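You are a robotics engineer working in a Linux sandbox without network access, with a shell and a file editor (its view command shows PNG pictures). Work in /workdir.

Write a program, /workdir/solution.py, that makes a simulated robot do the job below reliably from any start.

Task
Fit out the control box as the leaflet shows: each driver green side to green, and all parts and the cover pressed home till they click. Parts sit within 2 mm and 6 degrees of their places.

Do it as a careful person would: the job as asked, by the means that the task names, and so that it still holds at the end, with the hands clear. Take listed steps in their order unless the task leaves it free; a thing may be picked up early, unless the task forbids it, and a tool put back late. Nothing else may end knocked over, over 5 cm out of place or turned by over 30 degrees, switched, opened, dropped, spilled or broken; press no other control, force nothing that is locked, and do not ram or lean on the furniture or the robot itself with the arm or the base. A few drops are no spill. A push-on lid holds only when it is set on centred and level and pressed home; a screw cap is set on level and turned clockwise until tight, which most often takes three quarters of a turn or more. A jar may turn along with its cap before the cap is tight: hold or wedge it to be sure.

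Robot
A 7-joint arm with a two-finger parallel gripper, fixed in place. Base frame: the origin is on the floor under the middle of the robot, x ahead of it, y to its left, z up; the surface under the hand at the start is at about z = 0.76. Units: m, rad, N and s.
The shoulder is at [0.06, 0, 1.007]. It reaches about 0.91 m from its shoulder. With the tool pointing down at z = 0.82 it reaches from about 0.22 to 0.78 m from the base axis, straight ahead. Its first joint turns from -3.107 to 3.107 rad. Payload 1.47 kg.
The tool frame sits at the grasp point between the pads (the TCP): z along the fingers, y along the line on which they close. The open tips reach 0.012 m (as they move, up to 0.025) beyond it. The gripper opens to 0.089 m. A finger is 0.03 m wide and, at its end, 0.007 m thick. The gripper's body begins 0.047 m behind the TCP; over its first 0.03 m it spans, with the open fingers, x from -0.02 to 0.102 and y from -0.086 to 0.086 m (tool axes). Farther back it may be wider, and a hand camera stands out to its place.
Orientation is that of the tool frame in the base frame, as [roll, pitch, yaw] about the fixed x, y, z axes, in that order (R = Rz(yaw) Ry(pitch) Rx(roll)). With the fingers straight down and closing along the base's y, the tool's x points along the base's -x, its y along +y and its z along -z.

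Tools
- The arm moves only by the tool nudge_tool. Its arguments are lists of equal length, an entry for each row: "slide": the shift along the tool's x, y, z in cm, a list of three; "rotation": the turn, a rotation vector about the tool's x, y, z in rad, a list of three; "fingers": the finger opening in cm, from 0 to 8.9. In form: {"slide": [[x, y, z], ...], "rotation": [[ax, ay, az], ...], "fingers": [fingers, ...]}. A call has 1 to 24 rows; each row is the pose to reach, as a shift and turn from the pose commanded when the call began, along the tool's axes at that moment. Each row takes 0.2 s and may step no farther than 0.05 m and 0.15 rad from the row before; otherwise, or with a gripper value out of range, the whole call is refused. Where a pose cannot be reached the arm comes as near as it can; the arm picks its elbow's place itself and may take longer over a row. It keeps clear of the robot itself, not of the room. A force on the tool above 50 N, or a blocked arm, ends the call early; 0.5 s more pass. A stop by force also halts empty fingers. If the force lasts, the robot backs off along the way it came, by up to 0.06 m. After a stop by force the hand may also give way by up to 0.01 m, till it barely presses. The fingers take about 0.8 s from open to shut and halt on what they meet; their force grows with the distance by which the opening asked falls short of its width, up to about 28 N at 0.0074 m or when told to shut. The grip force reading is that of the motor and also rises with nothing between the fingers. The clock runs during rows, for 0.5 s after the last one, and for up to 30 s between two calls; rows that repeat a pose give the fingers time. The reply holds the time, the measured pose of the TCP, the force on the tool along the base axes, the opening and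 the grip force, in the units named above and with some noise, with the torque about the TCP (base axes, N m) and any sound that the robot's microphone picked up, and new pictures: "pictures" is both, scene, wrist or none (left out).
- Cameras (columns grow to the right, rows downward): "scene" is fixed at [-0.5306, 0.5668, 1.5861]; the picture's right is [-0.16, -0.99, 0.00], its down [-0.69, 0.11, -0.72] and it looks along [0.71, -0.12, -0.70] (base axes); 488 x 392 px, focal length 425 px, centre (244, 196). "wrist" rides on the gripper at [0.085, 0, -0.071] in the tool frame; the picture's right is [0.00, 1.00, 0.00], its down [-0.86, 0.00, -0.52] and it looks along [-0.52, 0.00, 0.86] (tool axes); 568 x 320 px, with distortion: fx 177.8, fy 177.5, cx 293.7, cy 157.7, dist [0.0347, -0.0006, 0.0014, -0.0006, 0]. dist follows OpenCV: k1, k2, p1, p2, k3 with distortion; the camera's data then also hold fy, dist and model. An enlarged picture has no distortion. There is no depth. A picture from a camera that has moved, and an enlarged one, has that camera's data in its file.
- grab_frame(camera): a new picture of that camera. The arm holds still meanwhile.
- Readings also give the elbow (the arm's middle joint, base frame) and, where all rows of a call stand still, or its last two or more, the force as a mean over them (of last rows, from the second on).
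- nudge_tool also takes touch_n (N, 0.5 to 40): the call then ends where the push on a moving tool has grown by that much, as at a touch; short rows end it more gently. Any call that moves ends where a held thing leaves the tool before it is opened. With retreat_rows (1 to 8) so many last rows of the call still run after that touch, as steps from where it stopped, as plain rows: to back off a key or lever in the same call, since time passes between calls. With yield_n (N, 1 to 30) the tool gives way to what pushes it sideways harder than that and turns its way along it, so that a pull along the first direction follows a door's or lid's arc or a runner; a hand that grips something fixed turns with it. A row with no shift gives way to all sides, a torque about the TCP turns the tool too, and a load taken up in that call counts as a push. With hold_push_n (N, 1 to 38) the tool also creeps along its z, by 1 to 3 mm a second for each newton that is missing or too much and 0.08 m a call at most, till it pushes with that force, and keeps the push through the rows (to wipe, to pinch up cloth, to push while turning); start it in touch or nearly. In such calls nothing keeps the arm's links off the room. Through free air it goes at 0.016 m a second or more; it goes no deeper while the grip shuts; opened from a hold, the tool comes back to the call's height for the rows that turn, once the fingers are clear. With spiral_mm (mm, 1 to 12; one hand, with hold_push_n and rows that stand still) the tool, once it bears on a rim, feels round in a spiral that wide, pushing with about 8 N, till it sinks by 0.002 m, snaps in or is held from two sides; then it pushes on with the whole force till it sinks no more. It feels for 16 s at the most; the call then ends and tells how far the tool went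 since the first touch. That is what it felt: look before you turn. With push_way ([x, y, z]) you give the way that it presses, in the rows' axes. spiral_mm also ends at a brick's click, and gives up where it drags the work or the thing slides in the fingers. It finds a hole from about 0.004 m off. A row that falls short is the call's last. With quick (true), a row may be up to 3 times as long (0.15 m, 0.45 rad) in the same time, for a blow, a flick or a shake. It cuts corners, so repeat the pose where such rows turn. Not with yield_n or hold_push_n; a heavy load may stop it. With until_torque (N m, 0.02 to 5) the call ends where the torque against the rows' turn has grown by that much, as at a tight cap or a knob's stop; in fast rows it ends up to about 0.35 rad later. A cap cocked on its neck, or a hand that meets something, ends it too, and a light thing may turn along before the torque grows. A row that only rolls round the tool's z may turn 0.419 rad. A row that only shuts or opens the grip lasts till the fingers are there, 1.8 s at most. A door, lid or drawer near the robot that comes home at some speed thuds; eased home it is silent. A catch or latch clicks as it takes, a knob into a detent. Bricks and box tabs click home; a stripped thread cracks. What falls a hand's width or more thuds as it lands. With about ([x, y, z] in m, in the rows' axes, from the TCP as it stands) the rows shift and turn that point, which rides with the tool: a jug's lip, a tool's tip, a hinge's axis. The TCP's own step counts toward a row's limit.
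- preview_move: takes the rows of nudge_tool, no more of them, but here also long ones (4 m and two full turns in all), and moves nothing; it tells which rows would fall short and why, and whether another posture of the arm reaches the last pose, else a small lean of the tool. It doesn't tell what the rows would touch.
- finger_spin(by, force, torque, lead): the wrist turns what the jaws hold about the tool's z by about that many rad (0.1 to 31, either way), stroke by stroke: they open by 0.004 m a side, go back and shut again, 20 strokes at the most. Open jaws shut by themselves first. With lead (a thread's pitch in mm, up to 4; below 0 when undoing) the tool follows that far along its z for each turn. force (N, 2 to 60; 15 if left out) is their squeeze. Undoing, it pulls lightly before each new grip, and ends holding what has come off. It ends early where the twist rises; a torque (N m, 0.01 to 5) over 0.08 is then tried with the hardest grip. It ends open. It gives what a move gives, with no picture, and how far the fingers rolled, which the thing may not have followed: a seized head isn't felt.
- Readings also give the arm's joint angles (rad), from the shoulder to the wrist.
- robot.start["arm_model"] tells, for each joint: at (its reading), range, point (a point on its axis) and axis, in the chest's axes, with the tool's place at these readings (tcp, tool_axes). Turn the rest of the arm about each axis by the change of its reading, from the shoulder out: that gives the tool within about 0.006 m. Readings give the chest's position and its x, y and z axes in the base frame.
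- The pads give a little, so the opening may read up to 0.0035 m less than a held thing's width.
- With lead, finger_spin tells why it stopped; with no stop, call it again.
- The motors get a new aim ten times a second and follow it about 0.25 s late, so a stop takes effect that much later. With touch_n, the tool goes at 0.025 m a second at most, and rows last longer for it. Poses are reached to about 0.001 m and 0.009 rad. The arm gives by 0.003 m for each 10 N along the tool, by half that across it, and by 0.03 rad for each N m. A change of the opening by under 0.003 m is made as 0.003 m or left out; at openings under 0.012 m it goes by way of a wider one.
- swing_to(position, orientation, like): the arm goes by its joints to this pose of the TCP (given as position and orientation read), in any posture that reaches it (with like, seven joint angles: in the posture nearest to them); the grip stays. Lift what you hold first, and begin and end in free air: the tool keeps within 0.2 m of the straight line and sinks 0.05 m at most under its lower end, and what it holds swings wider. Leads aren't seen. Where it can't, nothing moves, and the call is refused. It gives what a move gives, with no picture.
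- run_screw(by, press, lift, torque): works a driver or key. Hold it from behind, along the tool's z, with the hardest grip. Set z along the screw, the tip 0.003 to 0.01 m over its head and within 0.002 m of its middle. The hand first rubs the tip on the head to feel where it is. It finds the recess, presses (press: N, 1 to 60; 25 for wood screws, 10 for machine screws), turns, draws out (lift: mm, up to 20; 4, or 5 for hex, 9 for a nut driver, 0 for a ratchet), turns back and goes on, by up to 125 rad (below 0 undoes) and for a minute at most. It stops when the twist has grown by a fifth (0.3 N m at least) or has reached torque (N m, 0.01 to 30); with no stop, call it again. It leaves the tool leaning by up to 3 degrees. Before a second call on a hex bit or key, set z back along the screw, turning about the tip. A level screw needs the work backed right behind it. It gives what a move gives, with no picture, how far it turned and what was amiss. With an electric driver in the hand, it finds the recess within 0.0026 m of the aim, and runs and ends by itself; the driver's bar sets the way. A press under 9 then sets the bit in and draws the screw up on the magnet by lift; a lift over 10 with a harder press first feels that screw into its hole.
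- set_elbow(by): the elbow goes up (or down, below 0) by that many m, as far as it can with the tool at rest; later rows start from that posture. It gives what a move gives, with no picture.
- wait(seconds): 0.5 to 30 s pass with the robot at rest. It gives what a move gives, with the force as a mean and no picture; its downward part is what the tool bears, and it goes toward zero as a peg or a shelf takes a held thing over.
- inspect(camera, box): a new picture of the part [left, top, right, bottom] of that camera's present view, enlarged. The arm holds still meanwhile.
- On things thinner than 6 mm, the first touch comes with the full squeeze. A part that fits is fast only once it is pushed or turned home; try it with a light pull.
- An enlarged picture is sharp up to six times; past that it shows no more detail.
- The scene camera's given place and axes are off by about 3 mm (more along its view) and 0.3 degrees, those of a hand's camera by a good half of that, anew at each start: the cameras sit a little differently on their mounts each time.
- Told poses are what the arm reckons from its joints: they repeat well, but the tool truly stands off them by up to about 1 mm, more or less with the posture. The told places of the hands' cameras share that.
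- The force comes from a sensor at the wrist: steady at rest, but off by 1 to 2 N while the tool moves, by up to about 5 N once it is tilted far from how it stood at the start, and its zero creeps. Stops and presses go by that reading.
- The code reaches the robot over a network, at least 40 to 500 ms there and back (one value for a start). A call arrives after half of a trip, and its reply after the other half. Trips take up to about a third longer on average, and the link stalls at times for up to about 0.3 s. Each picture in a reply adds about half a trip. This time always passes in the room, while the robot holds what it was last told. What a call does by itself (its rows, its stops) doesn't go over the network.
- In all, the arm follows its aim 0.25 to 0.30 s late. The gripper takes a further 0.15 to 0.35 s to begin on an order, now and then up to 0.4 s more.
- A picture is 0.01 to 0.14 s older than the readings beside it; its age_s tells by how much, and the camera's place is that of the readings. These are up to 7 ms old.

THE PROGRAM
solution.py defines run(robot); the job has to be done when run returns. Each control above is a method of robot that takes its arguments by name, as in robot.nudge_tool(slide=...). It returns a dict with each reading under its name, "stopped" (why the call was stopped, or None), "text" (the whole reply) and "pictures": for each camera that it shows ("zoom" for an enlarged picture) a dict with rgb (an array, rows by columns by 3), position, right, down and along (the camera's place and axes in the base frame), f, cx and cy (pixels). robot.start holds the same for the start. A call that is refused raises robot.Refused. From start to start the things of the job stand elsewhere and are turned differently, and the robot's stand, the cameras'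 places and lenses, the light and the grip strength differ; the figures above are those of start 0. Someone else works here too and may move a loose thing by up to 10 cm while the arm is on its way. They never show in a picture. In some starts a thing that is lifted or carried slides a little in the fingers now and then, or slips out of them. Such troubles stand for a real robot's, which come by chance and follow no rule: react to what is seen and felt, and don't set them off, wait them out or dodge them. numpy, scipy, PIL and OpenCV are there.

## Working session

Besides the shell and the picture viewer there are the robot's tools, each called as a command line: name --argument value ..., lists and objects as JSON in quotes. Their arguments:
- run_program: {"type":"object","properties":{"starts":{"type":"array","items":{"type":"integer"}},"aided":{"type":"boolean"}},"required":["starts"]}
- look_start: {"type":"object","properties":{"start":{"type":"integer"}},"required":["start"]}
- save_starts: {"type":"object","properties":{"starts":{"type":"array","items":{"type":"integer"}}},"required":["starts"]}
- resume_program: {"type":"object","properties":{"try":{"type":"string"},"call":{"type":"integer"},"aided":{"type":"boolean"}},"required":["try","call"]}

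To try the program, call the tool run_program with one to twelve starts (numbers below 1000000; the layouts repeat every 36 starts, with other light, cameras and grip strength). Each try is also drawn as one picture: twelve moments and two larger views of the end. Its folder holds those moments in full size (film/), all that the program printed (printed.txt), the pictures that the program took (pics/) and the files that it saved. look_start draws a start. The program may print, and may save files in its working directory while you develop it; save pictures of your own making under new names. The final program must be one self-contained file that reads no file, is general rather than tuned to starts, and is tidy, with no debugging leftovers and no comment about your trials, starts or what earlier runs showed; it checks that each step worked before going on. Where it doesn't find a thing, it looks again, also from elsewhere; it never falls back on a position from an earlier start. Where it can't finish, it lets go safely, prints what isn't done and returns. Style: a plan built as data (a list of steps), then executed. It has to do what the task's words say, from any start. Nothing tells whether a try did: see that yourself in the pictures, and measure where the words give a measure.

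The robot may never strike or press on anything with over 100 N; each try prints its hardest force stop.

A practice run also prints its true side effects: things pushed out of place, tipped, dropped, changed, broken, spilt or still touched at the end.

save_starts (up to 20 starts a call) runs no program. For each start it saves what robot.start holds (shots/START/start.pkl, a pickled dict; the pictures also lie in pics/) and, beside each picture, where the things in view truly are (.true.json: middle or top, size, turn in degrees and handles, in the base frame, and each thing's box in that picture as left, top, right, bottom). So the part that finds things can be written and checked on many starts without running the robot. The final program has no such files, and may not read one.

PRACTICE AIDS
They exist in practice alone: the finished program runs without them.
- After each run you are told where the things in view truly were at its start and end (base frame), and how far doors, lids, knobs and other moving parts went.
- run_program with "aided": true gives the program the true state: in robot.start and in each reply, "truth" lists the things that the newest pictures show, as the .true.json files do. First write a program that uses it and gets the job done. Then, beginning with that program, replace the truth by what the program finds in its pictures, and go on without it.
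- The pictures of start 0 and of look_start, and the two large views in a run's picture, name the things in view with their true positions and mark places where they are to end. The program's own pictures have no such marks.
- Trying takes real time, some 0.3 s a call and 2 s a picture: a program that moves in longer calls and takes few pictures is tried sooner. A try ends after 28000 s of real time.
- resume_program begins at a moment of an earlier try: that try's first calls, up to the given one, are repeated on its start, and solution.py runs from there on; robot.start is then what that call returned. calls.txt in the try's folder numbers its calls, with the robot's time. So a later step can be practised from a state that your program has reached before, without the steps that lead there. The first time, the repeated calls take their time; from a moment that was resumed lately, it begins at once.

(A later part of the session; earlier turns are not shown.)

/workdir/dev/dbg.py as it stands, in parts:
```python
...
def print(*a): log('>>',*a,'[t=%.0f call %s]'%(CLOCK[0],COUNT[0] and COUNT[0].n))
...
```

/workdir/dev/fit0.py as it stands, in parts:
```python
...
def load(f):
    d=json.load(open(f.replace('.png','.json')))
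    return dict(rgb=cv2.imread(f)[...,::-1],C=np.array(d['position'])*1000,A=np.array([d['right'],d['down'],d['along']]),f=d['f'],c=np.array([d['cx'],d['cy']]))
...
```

```bash
cd /workdir && cat src/g_job.py src/z_main.py && cat dev/dbg.py dev/full.py dev/mk.sh dev/lib.py
```

```text
# ---------------------------------------------------------------- the job

class Job:
    """The steps that the plan is made of."""

    def __init__(self, robot):
        self.arm = Arm(robot)
        self.room = Room(self.arm)
        self.hand = Hand(self.arm, self.room)
        self.drawn = self.closed = False
        self.mishaps = 0

    def look_round(self):
        self.arm.grip(32)
        self.room.overview()
        self.room.survey()
        self.room.measure_box()
        self.hand.choose_stage()
        self.room.stale, self.mishaps = False, 0

    def recover(self):
        """Free the hand after a mishap, and look round again if things may have moved."""
        self.hand.recover()
        self.mishaps += 1
        if self.hand.stage is not None and (self.room.stale or self.mishaps > 3):
            self.look_round()

    def draw_box_near(self):
        """If a socket is too far to be reached from straight above, slide the box a little by its nearest one."""
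        arm, room, hand = self.arm, self.room, self.hand
        box = room.poses[BOX]
        farthest = max((carry(box, part.seat[:3, 3]) for part in PARTS), key=lambda seat: gap(seat, arm.shoulder))
        short = gap(farthest, arm.shoulder) - 690
        if short < 8 or self.drawn:
            return
        grasps = []
        for part, sign in product(PARTS[:4], (1, -1)):
            seat = box @ part.seat
            cheeks = carry(seat, [lattice([-8, 0, 8], [side * 12.55], [-5, -1]) for side in (-1, 1)])
            grasp = Grasp(seat @ tool_at(-6 * Z, grip_axes(sign * Y)), 32, 25.1, cheeks)
            grasps.append((grasp, abs(part.seat[0, 3]) / 30))
        hand.take_from_above(hand.choose(grasps)[0], BOX, box)
        pull, self.drawn = shift(min(short, 40) * unit((arm.shoulder - farthest) * [1, 1, 0])), True
        try:
            arm.follow(glide(arm.aim, pull @ arm.aim, pace=3), touch_n=15)
        finally:
            hand.let_go()
        hand.start_afresh()
        room.locate(BOX)
        room.survey()

    # ------------------------------------------------------------ the parts

    def box_view(self, point, size=115):
        """A picture of the box around a point of it, past the fingers and the part that they hold."""
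        arm, room, hand = self.arm, self.room, self.hand
        others = [(fingers_shape(hand.grasp.width), arm.pose)] + room.parts()
        if room.carried is not COVER:
            others.append((room.carried, arm.pose @ hand.held))
        return arm.look(carry(room.poses[BOX], point), size, others)

    def see_box(self, views, least=0.22):
        """Measure the box with the hand turned as it will work, so that the camera's errors cancel."""
        boxes = [self.room.poses[BOX] @ shift(3 * way) for way in AROUND]
        boxes = [fit(BOX, box, views, (3, 2, 1.2, 0.8, 0.6), (20, 20, 1, 0.002, 0.002, 0.5)) for box in boxes]
        box = max(boxes, key=lambda pose: support(BOX, pose, views, 1))
        if support(BOX, box, views, 1) < least:
            return False
        self.room.poses[BOX] = box
        return True

    def tool_over(self, seat, offset):
        """The tool's pose that has the held thing at an offset from its seat in the box."""
        return self.room.poses[BOX] @ seat @ shift(offset) @ inverse(self.hand.held)

    def line_up(self, part):
        """Bring the held part over its socket; gives its seat, turned as suits the hand."""
        arm, room, hand = self.arm, self.room, self.hand
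        seats = [part.seat] if part.keyed else [part.seat @ flip for flip in FLIPS]
        tools = [self.tool_over(seat, 0 * Z) for seat in seats]
        seat = seats[room.best(tools, [hand.seat_cost(tool) for tool in tools])]
        middle = 0.7 * seat[:3, 3]
        for _ in range(2):
            above = self.tool_over(seat, (PIN + 36) * Z)
            back = [shift(-way * above[:3, 0]) @ above for way in (30, 15, 0)]
            room.travel(back[room.best(back, [0, 1, 2])])
            hand.see_held()
            view = self.box_view(middle)
            if self.see_box([view]):
                break
            room.locate(BOX)
        arm.move(self.tool_over(seat, (PIN + 30) * Z), pace=15)
        arm.move(self.tool_over(seat, (PIN + 12) * Z), pace=10)
        if not self.see_box([view, self.box_view(middle)]):
            raise Trouble("the box is not where it was seen")
        return seat

    def touch_off(self, part, seat):
        """Touch the socket's rim with the pins: that tells how far they are from the camera."""
        arm, hand = self.arm, self.hand
        hand.see_held()
        arm.move(self.tool_over(seat, [0, 2.7, PIN + 5]), pace=10)
        if not arm.feel(self.tool_over(seat, [0, 2.7, PIN - 4]), 2.5):
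            raise Trouble("the pins missed the socket")
        eye, pose = hand.see_held(), arm.pose @ hand.held
        sight = unit(carry(pose, -PIN * Z) - eye)
        height = part.shape.lowest(inverse(self.room.poses[BOX] @ seat) @ pose) - 0.3
        hand.held = inverse(arm.pose) @ shift(-sight * height / sight[2]) @ pose
        arm.rise(3)

    def plug_in(self, part):
        """Put the held part's pins in their slots, push and let go; tells whether it clicked."""
        arm, hand = self.arm, self.hand
        seat = self.line_up(part)
        for aside in (0, 0, 1.1, -1.1, 2.2, -2.2):
            self.touch_off(part, seat)
            arm.move(self.tool_over(seat, [aside, 0, PIN + 2]))
            arm.feel(self.tool_over(seat, [aside, 0, PIN - 4]), 4)
            clicked, sunk = arm.press(40, PIN + 2, firm=0, balk=20)
            if clicked or sunk > 1.3:
                hand.let_go()
                return clicked
            arm.rise(8)
        raise Trouble("the pins won't go in")

    def press_home(self, part, force):
        """Press on a part that stands in its socket with the shut fingertips; tells whether it is home."""
        arm, room = self.arm, self.room
        seat = room.poses[BOX] @ part.seat
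        top = carry(seat, [0, 3 * part.keyed, part.shape.hi[:, 2].max()])
        tools = [tool_at(top, tool_axes(heading(seat[:3, 0])) @ flip) for flip in FLIPS]
        tool = tools[room.best(tools, [-(t[:3, 0] @ arm.pose[:3, 0]) for t in tools])]
        room.travel(shift(16 * Z) @ tool)
        arm.grip(0)
        home = False
        if arm.feel(shift(-3 * Z) @ tool) and arm.tip[2] < top[2] + PIN + 4:
            home = arm.press(force, PIN)[0] or abs(arm.tip[2] - top[2] + 0.6) < 1.4
        arm.rise(30)
        arm.grip(30)
        return home

    def sits(self, part):
        """Whether a picture shows the part on its socket."""
        arm = self.arm
        seat = self.room.poses[BOX] @ part.seat
        view = arm.look(carry(seat, part.shape.middle), 55, [(fingers_shape(arm.width), arm.pose)] + self.room.parts())
        return colour_shares(part.shape, seat, view, part.colour)[0] > 0.5

    def fit_part(self, part):
        room, hand = self.room, self.hand
        pose = hand.find(part)
        off = inverse(room.poses[BOX] @ part.seat) @ pose
        seen, clicked = gap(off[:3, 3], 0) < 2 and off[2, 3] < 4 and min(off[2, 2], abs(off[0, 0])) > 0.99, False
        if not seen:
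            hand.take_upright(part, pose)
            clicked = self.plug_in(part)
        hand.last_seen = carry(room.poses[BOX] @ part.seat, part.shape.middle)
        # A part clicks before it is quite down, so each one is pressed from above. Two of three signs must agree.
        if sum((clicked or seen, self.press_home(part, FIRM if clicked else LIMIT), self.sits(part))) < 2:
            room.stale = True
            raise Trouble(f"the {part.name} is not home")
        room.fitted.append(part)
        hand.start_afresh()
        self.mishaps = 0

    # ------------------------------------------------------------ the cover

    def fan_grasp(self, pose):
        """The best way to take the cover by its fan, with the fingertips on its top."""
        room, grasps, costs = self.room, [], []
        for quarter, lean in product(range(4), np.arange(-4, 5) * 0.12):
            side = turn(quarter * np.pi / 2 * Z)
            grip = side @ tool_at(44.6 * Z, grip_axes(Y, lean), TIP + 15 * np.sign(lean) * X)
            cheeks = carry(pose @ side, [lattice([-12, 0, 12], [y], [47, 50, 54]) for y in (-20, 20)])
            ends = [room.poses[BOX] @ COVER_SEAT @ shift(50 * Z) @ flip @ grip for flip in FLIPS]
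            grasps.append(Grasp(pose @ grip, 54, 40, cheeks))
            costs.append(min(map(self.arm.strain, ends)) + 15 * abs(lean) + 10 * abs((pose @ grip)[2, 1])
                         + 2 * sum(np.allclose(pose @ grip, tool, atol=0.1, rtol=0.01) for tool in self.hand.failed))
        return grasps[room.best([grasp.tool for grasp in grasps], costs)]

    def hold_over_box(self):
        """Bring the held cover over the box; gives its seat, turned as suits the hand."""
        seats = [COVER_SEAT @ flip for flip in FLIPS]
        tools = [self.tool_over(seat, 50 * Z) for seat in seats]
        best = self.room.best(tools, [0, 0])
        self.room.travel(tools[best])
        self.hand.see_held()
        return seats[best]

    def box_stayed(self):
        """Whether the box, seen dimly through the held cover, still stands where it was measured."""
        box = self.room.poses[BOX]
        seen = self.see_box([self.box_view(BOX.middle, 170)], 0.09) and gap(self.room.poses[BOX][:3, 3], box[:3, 3]) < 4
        self.room.poses[BOX] = box
        return seen

    def close_box(self):
        arm, room, hand = self.arm, self.room, self.hand
        if self.closed:
            return
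        pose = room.locate(COVER)
        hand.take_from_above(self.fan_grasp(pose), COVER, pose, 3)
        arm.rise(20 if pose[2, 3] < BENCH + 3 else 55)
        seat = self.hold_over_box()
        if not self.box_stayed():
            room.locate(BOX)
            seat = self.hold_over_box()
        for aside in AROUND:
            arm.move(self.tool_over(seat, 1.5 * aside + 10 * Z), pace=8)
            hand.see_held()
            arm.move(self.tool_over(seat, 1.5 * aside + 8 * Z))
            clicks = arm.clicks
            if not arm.feel(self.tool_over(seat, 1.5 * aside - 6 * Z)):
                raise Trouble("the cover missed the box")
            arm.press(LIMIT, 8)
            self.closed = arm.clicks > clicks
            if self.closed:
                hand.let_go()
                return
        raise Trouble("the cover won't click")

    def withdraw(self):
        self.arm.rise_to(150)


# ---------------------------------------------------------------- the plan

Step = namedtuple("Step", "name action arguments tries")

PLAN = [
    Step("look the bench over", Job.look_round, (), 3),
    Step("bring the box within reach", Job.draw_box_near, (), 3),
    *[Step(f"fit the {part.name}", Job.fit_part, (part,), 20) for part in PARTS],
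    Step("put on the cover", Job.close_box, (), 8),
    Step("take the hand away", Job.withdraw, (), 2),
]


def succeeds(action, robot, tries):
    """Try an action until it goes through; tells whether it did."""
    for _ in range(tries):
        try:
            action()
            return True
        except (Trouble, ValueError, robot.Refused) as trouble:
            print(f"  {trouble}")
    return False


def run(robot):
    job = Job(robot)
    for index, step in enumerate(PLAN):
        print(step.name)
        for _ in range(step.tries):
            if succeeds(lambda: step.action(job, *step.arguments), robot, 1):
                break
            succeeds(job.recover, robot, 4)
        else:
            succeeds(job.withdraw, robot, 2)
            print("Not done:", "; ".join(left.name for left in PLAN[index:-1]))
            return
    print("The control box is fitted out and closed.")


import pickle,time,functools,os,glob as _glob
np.set_printoptions(precision=2,suppress=True,linewidth=200)
GAIN=[1.]; LOG=open('log.txt','w'); PICS=[]; T0=time.time(); TRUTH={}; DATA=[]; CLOCK=[0]; COUNT=[None]; CUR=[None]
def log(*a): __builtins__['print'](*a,file=LOG) if isinstance(__builtins__,dict) else __builtins__.print(*a,file=LOG); LOG.flush()
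def print(*a): log('>>',*a,'[t=%.0f call %s]'%(CLOCK[0],COUNT[0] and COUNT[0].n))
_vi=View.__init__
def _init(self,picture,*k): _vi(self,picture,*k); self.pic={**picture,'gain':k[2]}
View.__init__=_init
def _overlay(v,things,around,size,out=200,label=''):
    im=(v.rgb[...,::-1]*255).clip(0,255).astype(np.uint8)
    c=v.project(around); h=size/2*v.focal/np.linalg.norm(around-v.eye); sc=out/2/h
    M=np.array([[sc,0,out/2-sc*c[0]],[0,sc,out/2-sc*c[1]]]); im=cv2.warpAffine(im,M,(out,out),flags=cv2.INTER_CUBIC)
    for sh,p in things:
        for q in v.project(visible_edges(v,sh,p)[0]): cv2.circle(im,tuple(int(x) for x in np.round((M@[*q,1])*4)),2,(255,255,0),-1,cv2.LINE_AA,2)
    cv2.putText(im,'%d %s'%(len(PICS),label),(3,14),0,0.45,(0,0,0),3); cv2.putText(im,'%d %s'%(len(PICS),label),(3,14),0,0.45,(255,255,255),1)
    PICS.append(im)
def _save():
    for k in range(0,len(PICS),40):
        P=PICS[k:k+40]; P=P+[np.zeros_like(P[0])]*(-len(P)%8)
        cv2.imwrite('ov%d.png'%(k//40),np.concatenate([np.concatenate(P[i:i+8],1) for i in range(0,len(P),8)]))
    np.save('ov.npy',np.array(PICS))
def _desc(p): return '%s tilt %.0f head %.0f'%(p[:3,3].round(0),np.degrees(np.arccos(np.clip(p[2,2],-1,1))),np.degrees(heading(p[:3,0] if abs(p[2,2])>.7 else p[:3,2])))
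def _wrap(cls,name,after=None):
    f=getattr(cls,name)
    @functools.wraps(f)
    def g(self,*a,**k):
        r=f(self,*a,**k)
        if after: after(self,r,*a,**k)
        else: log('  ',name)
        return r
    setattr(cls,name,g)
_read=Arm.read
def _rd(self,r):
    s=_read(self,r); tx=r.get('text',''); CLOCK[0]=r['clock']
    snd=[l for l in tx.split('\n') if 'heard' in l]
    if (s and 'as much as was asked' not in s) or (snd and 'snap' not in snd[0]): log('     STOP',s and s[:70],snd,'tip',self.tip.round(0),'F',self.force,'w',self.width)
    return s
Arm.read=_rd
NM={'purple':'motor driver','orange':'extruder driver','red':'ten-amp fuse','yellow':'twenty-amp fuse','blue':'bed relay'}
def _true(name,point):
    C=[t for t in TRUTH.get('t',[]) if t['name']==name]
    return min(C,key=lambda t:np.linalg.norm(np.array(t['centre'])*1000-point)) if C else None
_fp=find_pose
def find_pose(shape,views,near,things,expected,guesses):
    r=_fp(shape,views,near,things,expected,guesses); _keep(dict(kind='pose',shape=shape,views=views,near=near,things=things,expected=expected,truth=TRUTH.get('t',[]),result=r)); return r
def _keep(d):
    with open('data.pkl','ab') as f: _P(f).dump(d)
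def _ex(self,r,part,near):
    e=''
    if r[1] is not None:
        mid=carry(r[1],part.shape.middle); t=_true(NM[part.colour],mid)
        if t:
            d=mid-np.array(t['centre'])*1000; dt=np.degrees(np.arccos(np.clip(r[1][2,2],-1,1)))-t['tilt']
            e='err %.1f,%.0f'%(np.linalg.norm(d),dt)+(' WRONG' if (np.linalg.norm(d)>4 or abs(dt)>7) and r[0]>.28 else '')
        _overlay(self.fresh[1],[(part.shape,r[1])],mid,56,label='%.2f'%r[0])
    log('  examine',near.round(0),'%.2f'%r[0],_desc(r[1]) if r[1] is not None else '',e,'pic',len(PICS)-1)
_wrap(Hand,'examine',_ex)
def _ch(s,r,o):
    g,c=r
    if g: log('   grasp %.1f tip'%c,carry(g.tool,TIP).round(0),'z',g.tool[:3,2].round(2),'cam %.1f open %.0f/%.0f cov %.2f strain %.1f'%(heading(g.tool[:3,0]),g.opening,g.width,coverage(g.tool,g.cheeks),s.arm.strain(g.tool)),'risk %.1f %.1f'%(s.finger_risk(g.tool[None],[g.opening])[0],s.room.body_risk([g.tool])[0]))
_wrap(Hand,'choose',_ch)
_wrap(Hand,'lift_alone',lambda s,r:log('   weight %.2f'%(s.tare-s.arm.force[2])))
_wrap(Hand,'shove',lambda s,r,part,pose:log('   SHOVE',pose[:3,3].round(0),'->',s.last_seen.round(0),'z',s.arm.pose[:3,2].round(2)))
_fe=Arm.feel
def _feel(self,goal,*a,**k):
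    r=_fe(self,goal,*a,**k); d=self.pose[2,3]-goal[2,3]
    if d>7: log('     early touch %.1f'%d,self.force)
    return r
Arm.feel=_feel
_wrap(Hand,'close_on',lambda s,r,*a,**k:log('   gripped w %.1f held'%s.arm.width,s.held[:3,3].round(1)))
_wrap(Hand,'choose_stage',lambda s,r:log('stage',s.stage[:3,3].round(0),'head %.2f'%heading(s.stage[:3,0]),'edge',s.room.edge[:3,3].round(0),'cover',s.room.poses[COVER][:3,3].round(0),'box',s.room.poses[BOX][:3,3].round(0),'mount',s.arm.mount[:3,3].round(1)))
_wrap(Room,'survey'); _wrap(Hand,'put_aside')
def _loc(s,r,shape):
    t=_true('control box' if shape is BOX else 'fan cover',r[:3,3]); v=LAST[-1]
    log('  located',_desc(r),t and (t['centre'],t['yaw']),'sup %.2f'%support(shape,r,LAST[-2:],1.5),'pic',len(PICS)); _overlay(v,[(shape,r)],carry(r,shape.middle),200)
    _keep(dict(kind='locate',shape=shape,views=LAST[-3:],result=r,truth=t))
_wrap(Room,'locate',_loc)
_look=Arm.look; LAST=[]
def _lk(self,*a,**k):
    v=_look(self,*a,**k); LAST.append(v); del LAST[:-4]; return v
Arm.look=_lk
_sh=Hand.see_held
def _see(self):
    h0=self.held.copy(); shape=self.room.carried; r=_sh(self)
    pose=self.arm.pose@self.held; d=inverse(h0)@self.held
    t=CUR[0] and _true(NM[CUR[0]],pose[:3,3]); e=''
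    if t: e='tilt %.1f/%.0f err %s'%(np.degrees(np.arccos(pose[2,2])),t['tilt'],(carry(pose,shape.middle)-np.array(t['centre'])*1000).round(0))
    log('   held %.2f d'%support(shape,pose,LAST[-1:]),d[:3,3].round(1),np.degrees(turn_vector(d)).round(1),e,'pic',len(PICS))
    _keep(dict(kind='held',shape=shape,view=LAST[-1],tool=self.arm.pose,before=h0,after=self.held,width=self.grasp.width,truth=t))
    _overlay(LAST[-1],[(shape,pose)],carry(pose,shape.middle),48 if shape is not COVER else 200)
    return r
Hand.see_held=_see
_sb=Job.see_box
def _seeb(self,views,*a,**k):
    b0=self.room.poses[BOX].copy(); r=_sb(self,views,*a,**k)
    d=inverse(b0)@self.room.poses[BOX]; log('   box',r,'%.2f'%support(BOX,self.room.poses[BOX],views,1),'d',d[:3,3].round(1),np.degrees(turn_vector(d)).round(1))
    if not r: v=views[-1]; _overlay(v,[(BOX,self.room.poses[BOX])],v.eye+v.pose[:3,2]*(785-v.eye[2])/v.pose[2,2],125)
    return r
Job.see_box=_seeb
_bd=Arm.bear_down; TR=[]
def _b(self,*a):
    r=_bd(self,*a); TR.append((self.tip[2],self.force[2],np.hypot(*self.force[:2]))); return r
Arm.bear_down=_b
_pr=Arm.press
def _p(self,*a,**k):
    TR.clear(); z=self.tip[2]; r=None
    try: r=_pr(self,*a,**k); return r
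    finally: log('   press',r and (r[0],round(r[1],1)),'z0 %.1f'%z,' '.join('%.1f@%.0f'%(z-t[0],t[1]) for t in TR),'side %.0f'%max([t[2] for t in TR]+[0]))
Arm.press=_p
_to=Job.touch_off
def _t(self,part,seat):
    h=self.hand.held.copy(); _to(self,part,seat); log('   rim d',(inverse(h)@self.hand.held)[:3,3].round(1))
Job.touch_off=_t
def _si(s,r,part):
    seat=s.room.poses[BOX]@part.seat; t=_true(NM[part.colour],seat[:3,3])
    log('   sits',r,'share %.2f sup %.2f'%(colour_shares(part.shape,seat,LAST[-1],part.colour)[0],support(part.shape,seat,LAST[-1:],1)),t and (np.array(t['centre'])*1000-carry(seat,part.shape.middle)).round(0),'pic',len(PICS)); _overlay(LAST[-1],[(part.shape,seat)],carry(seat,part.shape.middle),50)
_wrap(Job,'sits',_si)
# ---- checkpoints
_SH={'BOX':BOX,'TRAY':TRAY,'COVER':COVER,**{'P%d'%k:p.shape for k,p in enumerate(PARTS)}}
class Counter:
    def __init__(s,robot,n=0): s._r=robot; s.n=n; s.start=robot.start; s.Refused=robot.Refused; COUNT[0]=s
    def __getattr__(s,name):
        f=getattr(s._r,name)
        def g(**k):
            s.n+=1; r=f(**k)
            if name=='inspect':
                TRUTH['t']=r.get('truth',[])
                for t in TRUTH['t']:
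                    if t['name'] not in ('extruder driver','ten-amp fuse','twenty-amp fuse','bed relay','control box','antistatic holder','test cradle clamp','control box leaflet','solder reel','test cradle')+('fan cover',)*bool(CUR[0]): continue
                    c=np.array(t['centre'])*1000; o=TRUTH.get(t['name']); TRUTH[t['name']]=c
                    if o is not None and np.linalg.norm(c-o)>2.5 and t['name']!=NM.get(CUR[0]): log('     MOVED',t['name'],o,'->',c,'call',s.n)
            return r
        return g
class _P(pickle.Pickler):
    def persistent_id(s,o):
        if isinstance(o,Counter): return 'robot'
        if isinstance(o,Shape): return next((k for k,v in _SH.items() if v is o),None) or ('shape',o.blocks)
        if isinstance(o,Part): return ('part',[p.name for p in PARTS].index(o.name))
        if isinstance(o,Grasp): return ('grasp',tuple(o))
        if isinstance(o,View): return ('view',o.pic,(o.told,o.pose,o.others),getattr(o,'clear',np.zeros(0)).astype(np.float16))
class _U(pickle.Unpickler):
    def persistent_load(s,i):
        if i=='robot': return COUNT[0]
        if isinstance(i,str): return _SH[i]
        if i[0]=='shape': return Shape(i[1],50)
        if i[0]=='part': return PARTS[i[1]]
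        if i[0]=='grasp': return Grasp(*i[1])
        v=View(i[1],i[2][0],np.eye(4),i[1].get('gain',GAIN[0]),i[2][2]); v.pose=i[2][1]; v.clear=i[3].astype(np.float32); return v
CKID='%05d'%(hash((time.time(),os.getpid()))%100000)
def checkpoint(job,tag):
    d={n:{k:v for k,v in vars(o).items() if k not in('arm','room','hand')} for n,o in dict(job=job,arm=job.arm,room=job.room,hand=job.hand).items()}
    os.makedirs('/workdir/ck',exist_ok=True)
    _P(open('/workdir/ck/%s_%d_%s.pkl'%(CKID,job.arm.robot.n,tag),'wb')).dump(d); log('== ck %s_%d'%(CKID,job.arm.robot.n))
def restore(robot,key):
    Counter(robot,int(key.split('_')[1])); d=_U(open(_glob.glob('/workdir/ck/%s_*'%key)[0],'rb')).load()
    job=Job.__new__(Job); job.arm=Arm.__new__(Arm); job.room=Room.__new__(Room); job.hand=Hand.__new__(Hand)
    for n,o in dict(job=job,arm=job.arm,room=job.room,hand=job.hand).items(): vars(o).update(d[n])
    job.closed=getattr(job,'closed',False); job.hand.expected=getattr(job.hand,'expected',[]); job.hand.guesses=getattr(job.hand,'guesses',[]); job.room.arm=job.hand.arm=job.arm; job.hand.room=job.room
    return job
def run_steps(robot,steps,job=None):
    job=job or Job(Counter(robot))
    try:
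        for k in steps:
            step=PLAN[k]; print(step.name); CUR[0]=step.arguments and step.arguments[0].colour
            for _ in range(step.tries):
                if k>1: checkpoint(job,str(k))
                if succeeds(lambda: step.action(job,*step.arguments),robot,1): break
                succeeds(job.recover,robot,4)
            else: print('GAVE UP'); break
        import resource; print('END cpu %.0f rss %d'%(time.process_time(),resource.getrusage(0).ru_maxrss/1000),[resource.getrlimit(k) for k in (resource.RLIMIT_AS,resource.RLIMIT_CPU,resource.RLIMIT_DATA)])
    finally: _save()
    return job
import traceback
def succeeds(action,robot,tries):
    for _ in range(tries):
        try: action(); return True
        except (Trouble,robot.Refused) as t: print(f"  {t}")
        except Exception as t: print('  BUG',traceback.format_exc()[-700:])
    return False
_nu=Arm.nudge
def _nudge(self,poses,pressing=False,**o):
    r=None
    try: r=_nu(self,poses,pressing,**o); return r
    finally:
        m=inverse(poses[-1])@self.pose
        if r is not True and not pressing and self.width>0.5*(self.opening==0) and (np.linalg.norm(m[:3,3])>4 or np.linalg.norm(turn_vector(m))>.05): log('     SHORT %.0f %.2f'%(np.linalg.norm(m[:3,3]),np.linalg.norm(turn_vector(m))),'q',self.joints,'twist %.2f'%self.wrist(self.pose)[1],'tip',self.tip.round(0),'call',COUNT[0].n)
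Arm.nudge=_nudge
_un=Arm.untangle
def _unt(self):
    q=self.joints.copy(); _un(self)
    if np.abs(q-self.joints).max()>.01: log('     UNTANGLE',q,'->',self.joints)
Arm.untangle=_unt
_tr=Room.travel; _fo=Arm.follow; HI=[0]
def _trav(self,goal):
    if not self.carried: return _tr(self,goal)
    HI[0]=0; t=time.process_time()
    try: _tr(self,goal)
    finally:
        if HI[0]>110: log('     carried up to %.0f cpu %.1f'%(HI[0],time.process_time()-t))
def _fol(self,poses,**k):
    HI[0]=max([HI[0]]+[carry(p,TIP)[2]-BENCH for p in poses]); return _fo(self,poses,**k)
Room.travel=_trav; Arm.follow=_fol
_tv=Room.travel
def _tv2(self,goal):
    try: _tv(self,goal)
    except Trouble as t:
        if 'left the tool' not in str(t):
            log('     travel to',carry(goal,TIP).round(0),'z',goal[:3,2].round(2),'cam %.1f'%heading(goal[:3,0]),'risk %.1f'%self.body_risk([goal])[0],'stopped at',self.arm.tip.round(0),'z',self.arm.pose[:3,2].round(2),'cam %.1f'%heading(self.arm.pose[:3,0]),'risk %.1f'%self.body_risk([self.arm.pose])[0],'q',self.arm.joints,'call',COUNT[0].n,'clamp',[p[:3,3].round(0) for _,p in self.clamps])
        raise
Room.travel=_tv2
def run(robot): run_steps(robot,range(len(PLAN)))
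#!/bin/bash
# mk.sh [extra files]: concatenates src/*.py and extras -> solution.py
cd /workdir; cat src/*.py "$@" > solution.py; python3 -m py_compile solution.py
import glob,os,sys
os.chdir('/tmp')
_src=''.join(open(f).read() for f in sorted(glob.glob('/workdir/src/*.py')))+open('/workdir/dev/dbg.py').read()
exec(compile(_src,'src','exec'),globals())
import builtins
print=builtins.print
def load(run):
    f=open('/workdir/runs/%s/data.pkl'%run,'rb')
    while f.peek(1):
        d=_U(f).load()
        yield from (d if isinstance(d,list) else [d])
class Stub:
    start=None; Refused=RuntimeError
def offline(key):
    job=restore(Stub(),key); job.arm.route=[]
    def follow(poses,**k):
        a=job.arm; a.route=list(poses); a.aim=a.pose=a.route[-1]; a.tip=carry(a.pose,TIP); a.joints=a.joints.copy(); a.joints[6]=-a.wrist(a.pose)[1]; return False
    job.arm.follow=follow
    return job
```

```bash
cd /workdir && ls && ls shots | head -80 | tr '\n' ' ' && ls shots/0 shots/0/pics 2>/dev/null; python3 -c "
import json
d=json.load(open('/workdir/shots/0/pics/'+sorted(__import__('os').listdir('/workdir/shots/0/pics'))[2]))
print(type(d))
print(json.dumps(d)[:5000])
"
```

```text
__pycache__
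ck
dev
old
pics
runs
shots
solution.py
src
start0
0 1 10 11 12 13 14 15 16 17 18 19 2 20 21 22 23 24 25 3 4 5 6 7 8 9 shots/0:
pics
start.pkl

shots/0/pics:
000_scene.json
000_scene.png
000_scene.true.json
000_wrist.json
000_wrist.png
000_wrist.true.json
<class 'dict'>
{"time_s": 0.0, "things": [{"name": "control box", "centre": [0.481, 0.289, 0.774], "size": [0.14, 0.105, 0.027], "yaw": -41.0, "tilt": 0, "foot_top_z": [0.76, 0.787], "box": [255, 133, 305, 171]}, {"name": "motor driver", "centre": [0.391, 0.234, 0.767], "size": [0.015, 0.02, 0.023], "yaw": 50.0, "tilt": 102, "foot_top_z": [0.757, 0.777], "box": [301, 165, 309, 173]}, {"name": "motor driver", "centre": [0.159, 0.446, 0.767], "size": [0.015, 0.02, 0.023], "yaw": 176.0, "tilt": 102, "foot_top_z": [0.757, 0.777], "box": [244, 231, 252, 241]}, {"name": "motor driver", "centre": [0.563, 0.233, 0.767], "size": [0.015, 0.02, 0.023], "yaw": 171.0, "tilt": 102, "foot_top_z": [0.757, 0.777], "box": [288, 131, 294, 138]}, {"name": "extruder driver", "centre": [0.354, 0.297, 0.767], "size": [0.015, 0.02, 0.023], "yaw": 59.0, "tilt": 102, "foot_top_z": [0.757, 0.777], "box": [283, 175, 291, 183]}, {"name": "ten-amp fuse", "centre": [0.47, 0.438, 0.762], "size": [0.005, 0.019, 0.018], "yaw": 22.0, "tilt": 87, "foot_top_z": [0.759, 0.765]}, {"name": "bed relay", "centre": [0.362, 0.533, 0.768], "size": [0.016, 0.022, 0.03], "yaw": 76.0, "tilt": 90, "foot_top_z": [0.76, 0.775], "box": [200, 181, 212, 191]}, {"name": "fan cover", "centre": [0.644, 0.138, 0.789], "size": [0.14, 0.105, 0.059], "yaw": 122.0, "tilt": 0, "foot_top_z": [0.76, 0.819], "box": [287, 96, 339, 135]}, {"name": "flux brush", "centre": [0.548, 0.393, 0.769], "size": [0.12, 0.011, 0.019], "yaw": -45.0, "tilt": 0, "foot_top_z": [0.76, 0.779], "box": [232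, 131, 256, 154]}, {"name": "sensor board", "centre": [0.739, 0.23, 0.764], "size": [0.05, 0.026, 0.008], "yaw": -40.0, "tilt": 0, "foot_top_z": [0.76, 0.768], "box": [274, 102, 286, 111]}, {"name": "test cradle clamp", "centre": [0.631, 0.43, 0.847], "handles": [[0.617, 0.444, 0.875]], "moves": "turns", "axis": [-0.71, -0.71, 0.0], "pivot": [0.643, 0.417, 0.796], "now": 105.0, "shut_open": [0.0, 105.0], "box": [219, 95, 237, 122]}, {"name": "tweezers", "centre": [0.817, 0.131, 0.763], "size": [0.01, 0.11, 0.009], "yaw": 43.0, "tilt": 2, "foot_top_z": [0.757, 0.769], "box": [294, 87, 310, 100]}, {"name": "test cradle", "centre": [0.682, 0.386, 0.776], "size": [0.11, 0.1, 0.032], "yaw": -45.0, "tilt": 0, "foot_top_z": [0.76, 0.792], "box": [218, 105, 260, 133]}]}
```

look_start --start 27

```text
clock: 0.0
position: [0.2272, 0.3973, 1.0311]
orientation: [-3.141, 0.0, 3.142]
contact_force: [0.0, 0.0, 0.0]
moment: [0.0, 0.0, 0.0]
gripper_width: 0.0888
grip_force: 0.0
joint angles: [1.159, -0.161, 0.012, 2.03, 0.002, 1.272, -1.97]
elbow: [0.061, 0.0051, 1.305]
chest position: [-0.0, 0.0, 1.007]
chest axes: [[1.0, 0.0004, 0.0], [-0.0004, 1.0, 0.0], [0.0, 0.0, 1.0]]
pictures: runs/057_start27/pics/000_scene.png, runs/057_start27/pics/000_wrist.png
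```

View /workdir/runs/057_start27/pics/000_scene.png

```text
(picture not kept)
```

```bash
cd /workdir && python3 - <<'E'
import json,glob
for s in range(26):
    seen={}
    for c in ('scene','wrist'):
        for t in json.load(open('shots/%d/pics/000_%s.true.json'%(s,c)))['things']: seen[t['name']]=t
    def f(n):
        t=seen.get(n)
        return '-' if not t else '%s %s %s'%([int(v*1000) for v in t['centre']],t.get('yaw'),[int(v*1000) for v in t.get('size',[])])
    cl=seen.get('test cradle clamp')
    print(s,'cradle',f('test cradle'),'| clamp',cl and ([int(v*1000) for v in cl['handles'][0]],cl['axis'],cl['now']),'| leaf',f('control box leaflet'),'| reel',f('solder reel'))
print(set(t['name'] for f in glob.glob('shots/*/pics/*.true.json') for t in json.load(open(f))['things']))
E
```

```text
0 cradle [682, 386, 776] -45.0 [110, 100, 32] | clamp ([617, 444, 875], [-0.71, -0.71, 0.0], 105.0) | leaf - | reel -
1 cradle - | clamp None | leaf - | reel -
2 cradle - | clamp None | leaf - | reel -
3 cradle - | clamp ([850, 28, 875], [-1.0, 0.0, 0.0], 105.0) | leaf - | reel -
4 cradle - | clamp None | leaf - | reel -
5 cradle - | clamp None | leaf - | reel -
6 cradle - | clamp None | leaf [530, 620, 893] -83.0 [420, 193, 265] | reel [712, 390, 796] -90.0 [70, 85, 72]
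7 cradle - | clamp None | leaf [597, 593, 893] -89.0 [420, 193, 265] | reel [762, 340, 796] -90.0 [70, 85, 72]
8 cradle - | clamp None | leaf - | reel -
9 cradle - | clamp ([850, -72, 875], [-1.0, 0.0, 0.0], 105.0) | leaf - | reel -
10 cradle - | clamp None | leaf - | reel -
11 cradle - | clamp ([800, 78, 875], [-1.0, 0.0, 0.0], 105.0) | leaf - | reel -
12 cradle - | clamp None | leaf - | reel -
13 cradle - | clamp None | leaf - | reel -
14 cradle [855, -110, 776] -90.0 [110, 100, 32] | clamp ([850, -22, 875], [-1.0, 0.0, 0.0], 105.0) | leaf - | reel -
15 cradle - | clamp None | leaf - | reel -
16 cradle - | clamp None | leaf - | reel -
17 cradle - | clamp None | leaf - | reel -
18 cradle [755, -60, 776] -90.0 [110, 100, 32] | clamp ([750, 28, 875], [-1.0, 0.0, 0.0], 105.0) | leaf - | reel -
19 cradle - | clamp None | leaf - | reel -
20 cradle - | clamp None | leaf - | reel -
21 cradle - | clamp None | leaf - | reel -
22 cradle - | clamp ([800, -72, 875], [-1.0, 0.0, 0.0], 105.0) | leaf - | reel -
23 cradle - | clamp None | leaf - | reel -
24 cradle - | clamp None | leaf [643, 596, 893] -87.0 [420, 193, 265] | reel -
25 cradle - | clamp ([850, -22, 875], [-1.0, 0.0, 0.0], 105.0) | leaf - | reel -
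{'flux brush', 'twenty-amp fuse', 'control box', 'control box leaflet', 'driver board', 'blinker board', 'solder reel', 'black banana plug', 'test cradle clamp', 'extruder driver', 'soldering station power switch', 'lithium cell', 'antistatic holder', 'tweezers', 'ten-amp fuse', 'spliced lead', 'sensor board', 'heat gun trigger', 'fan cover', 'bed relay', 'test cradle', 'motor driver', 'heat gun'}
```

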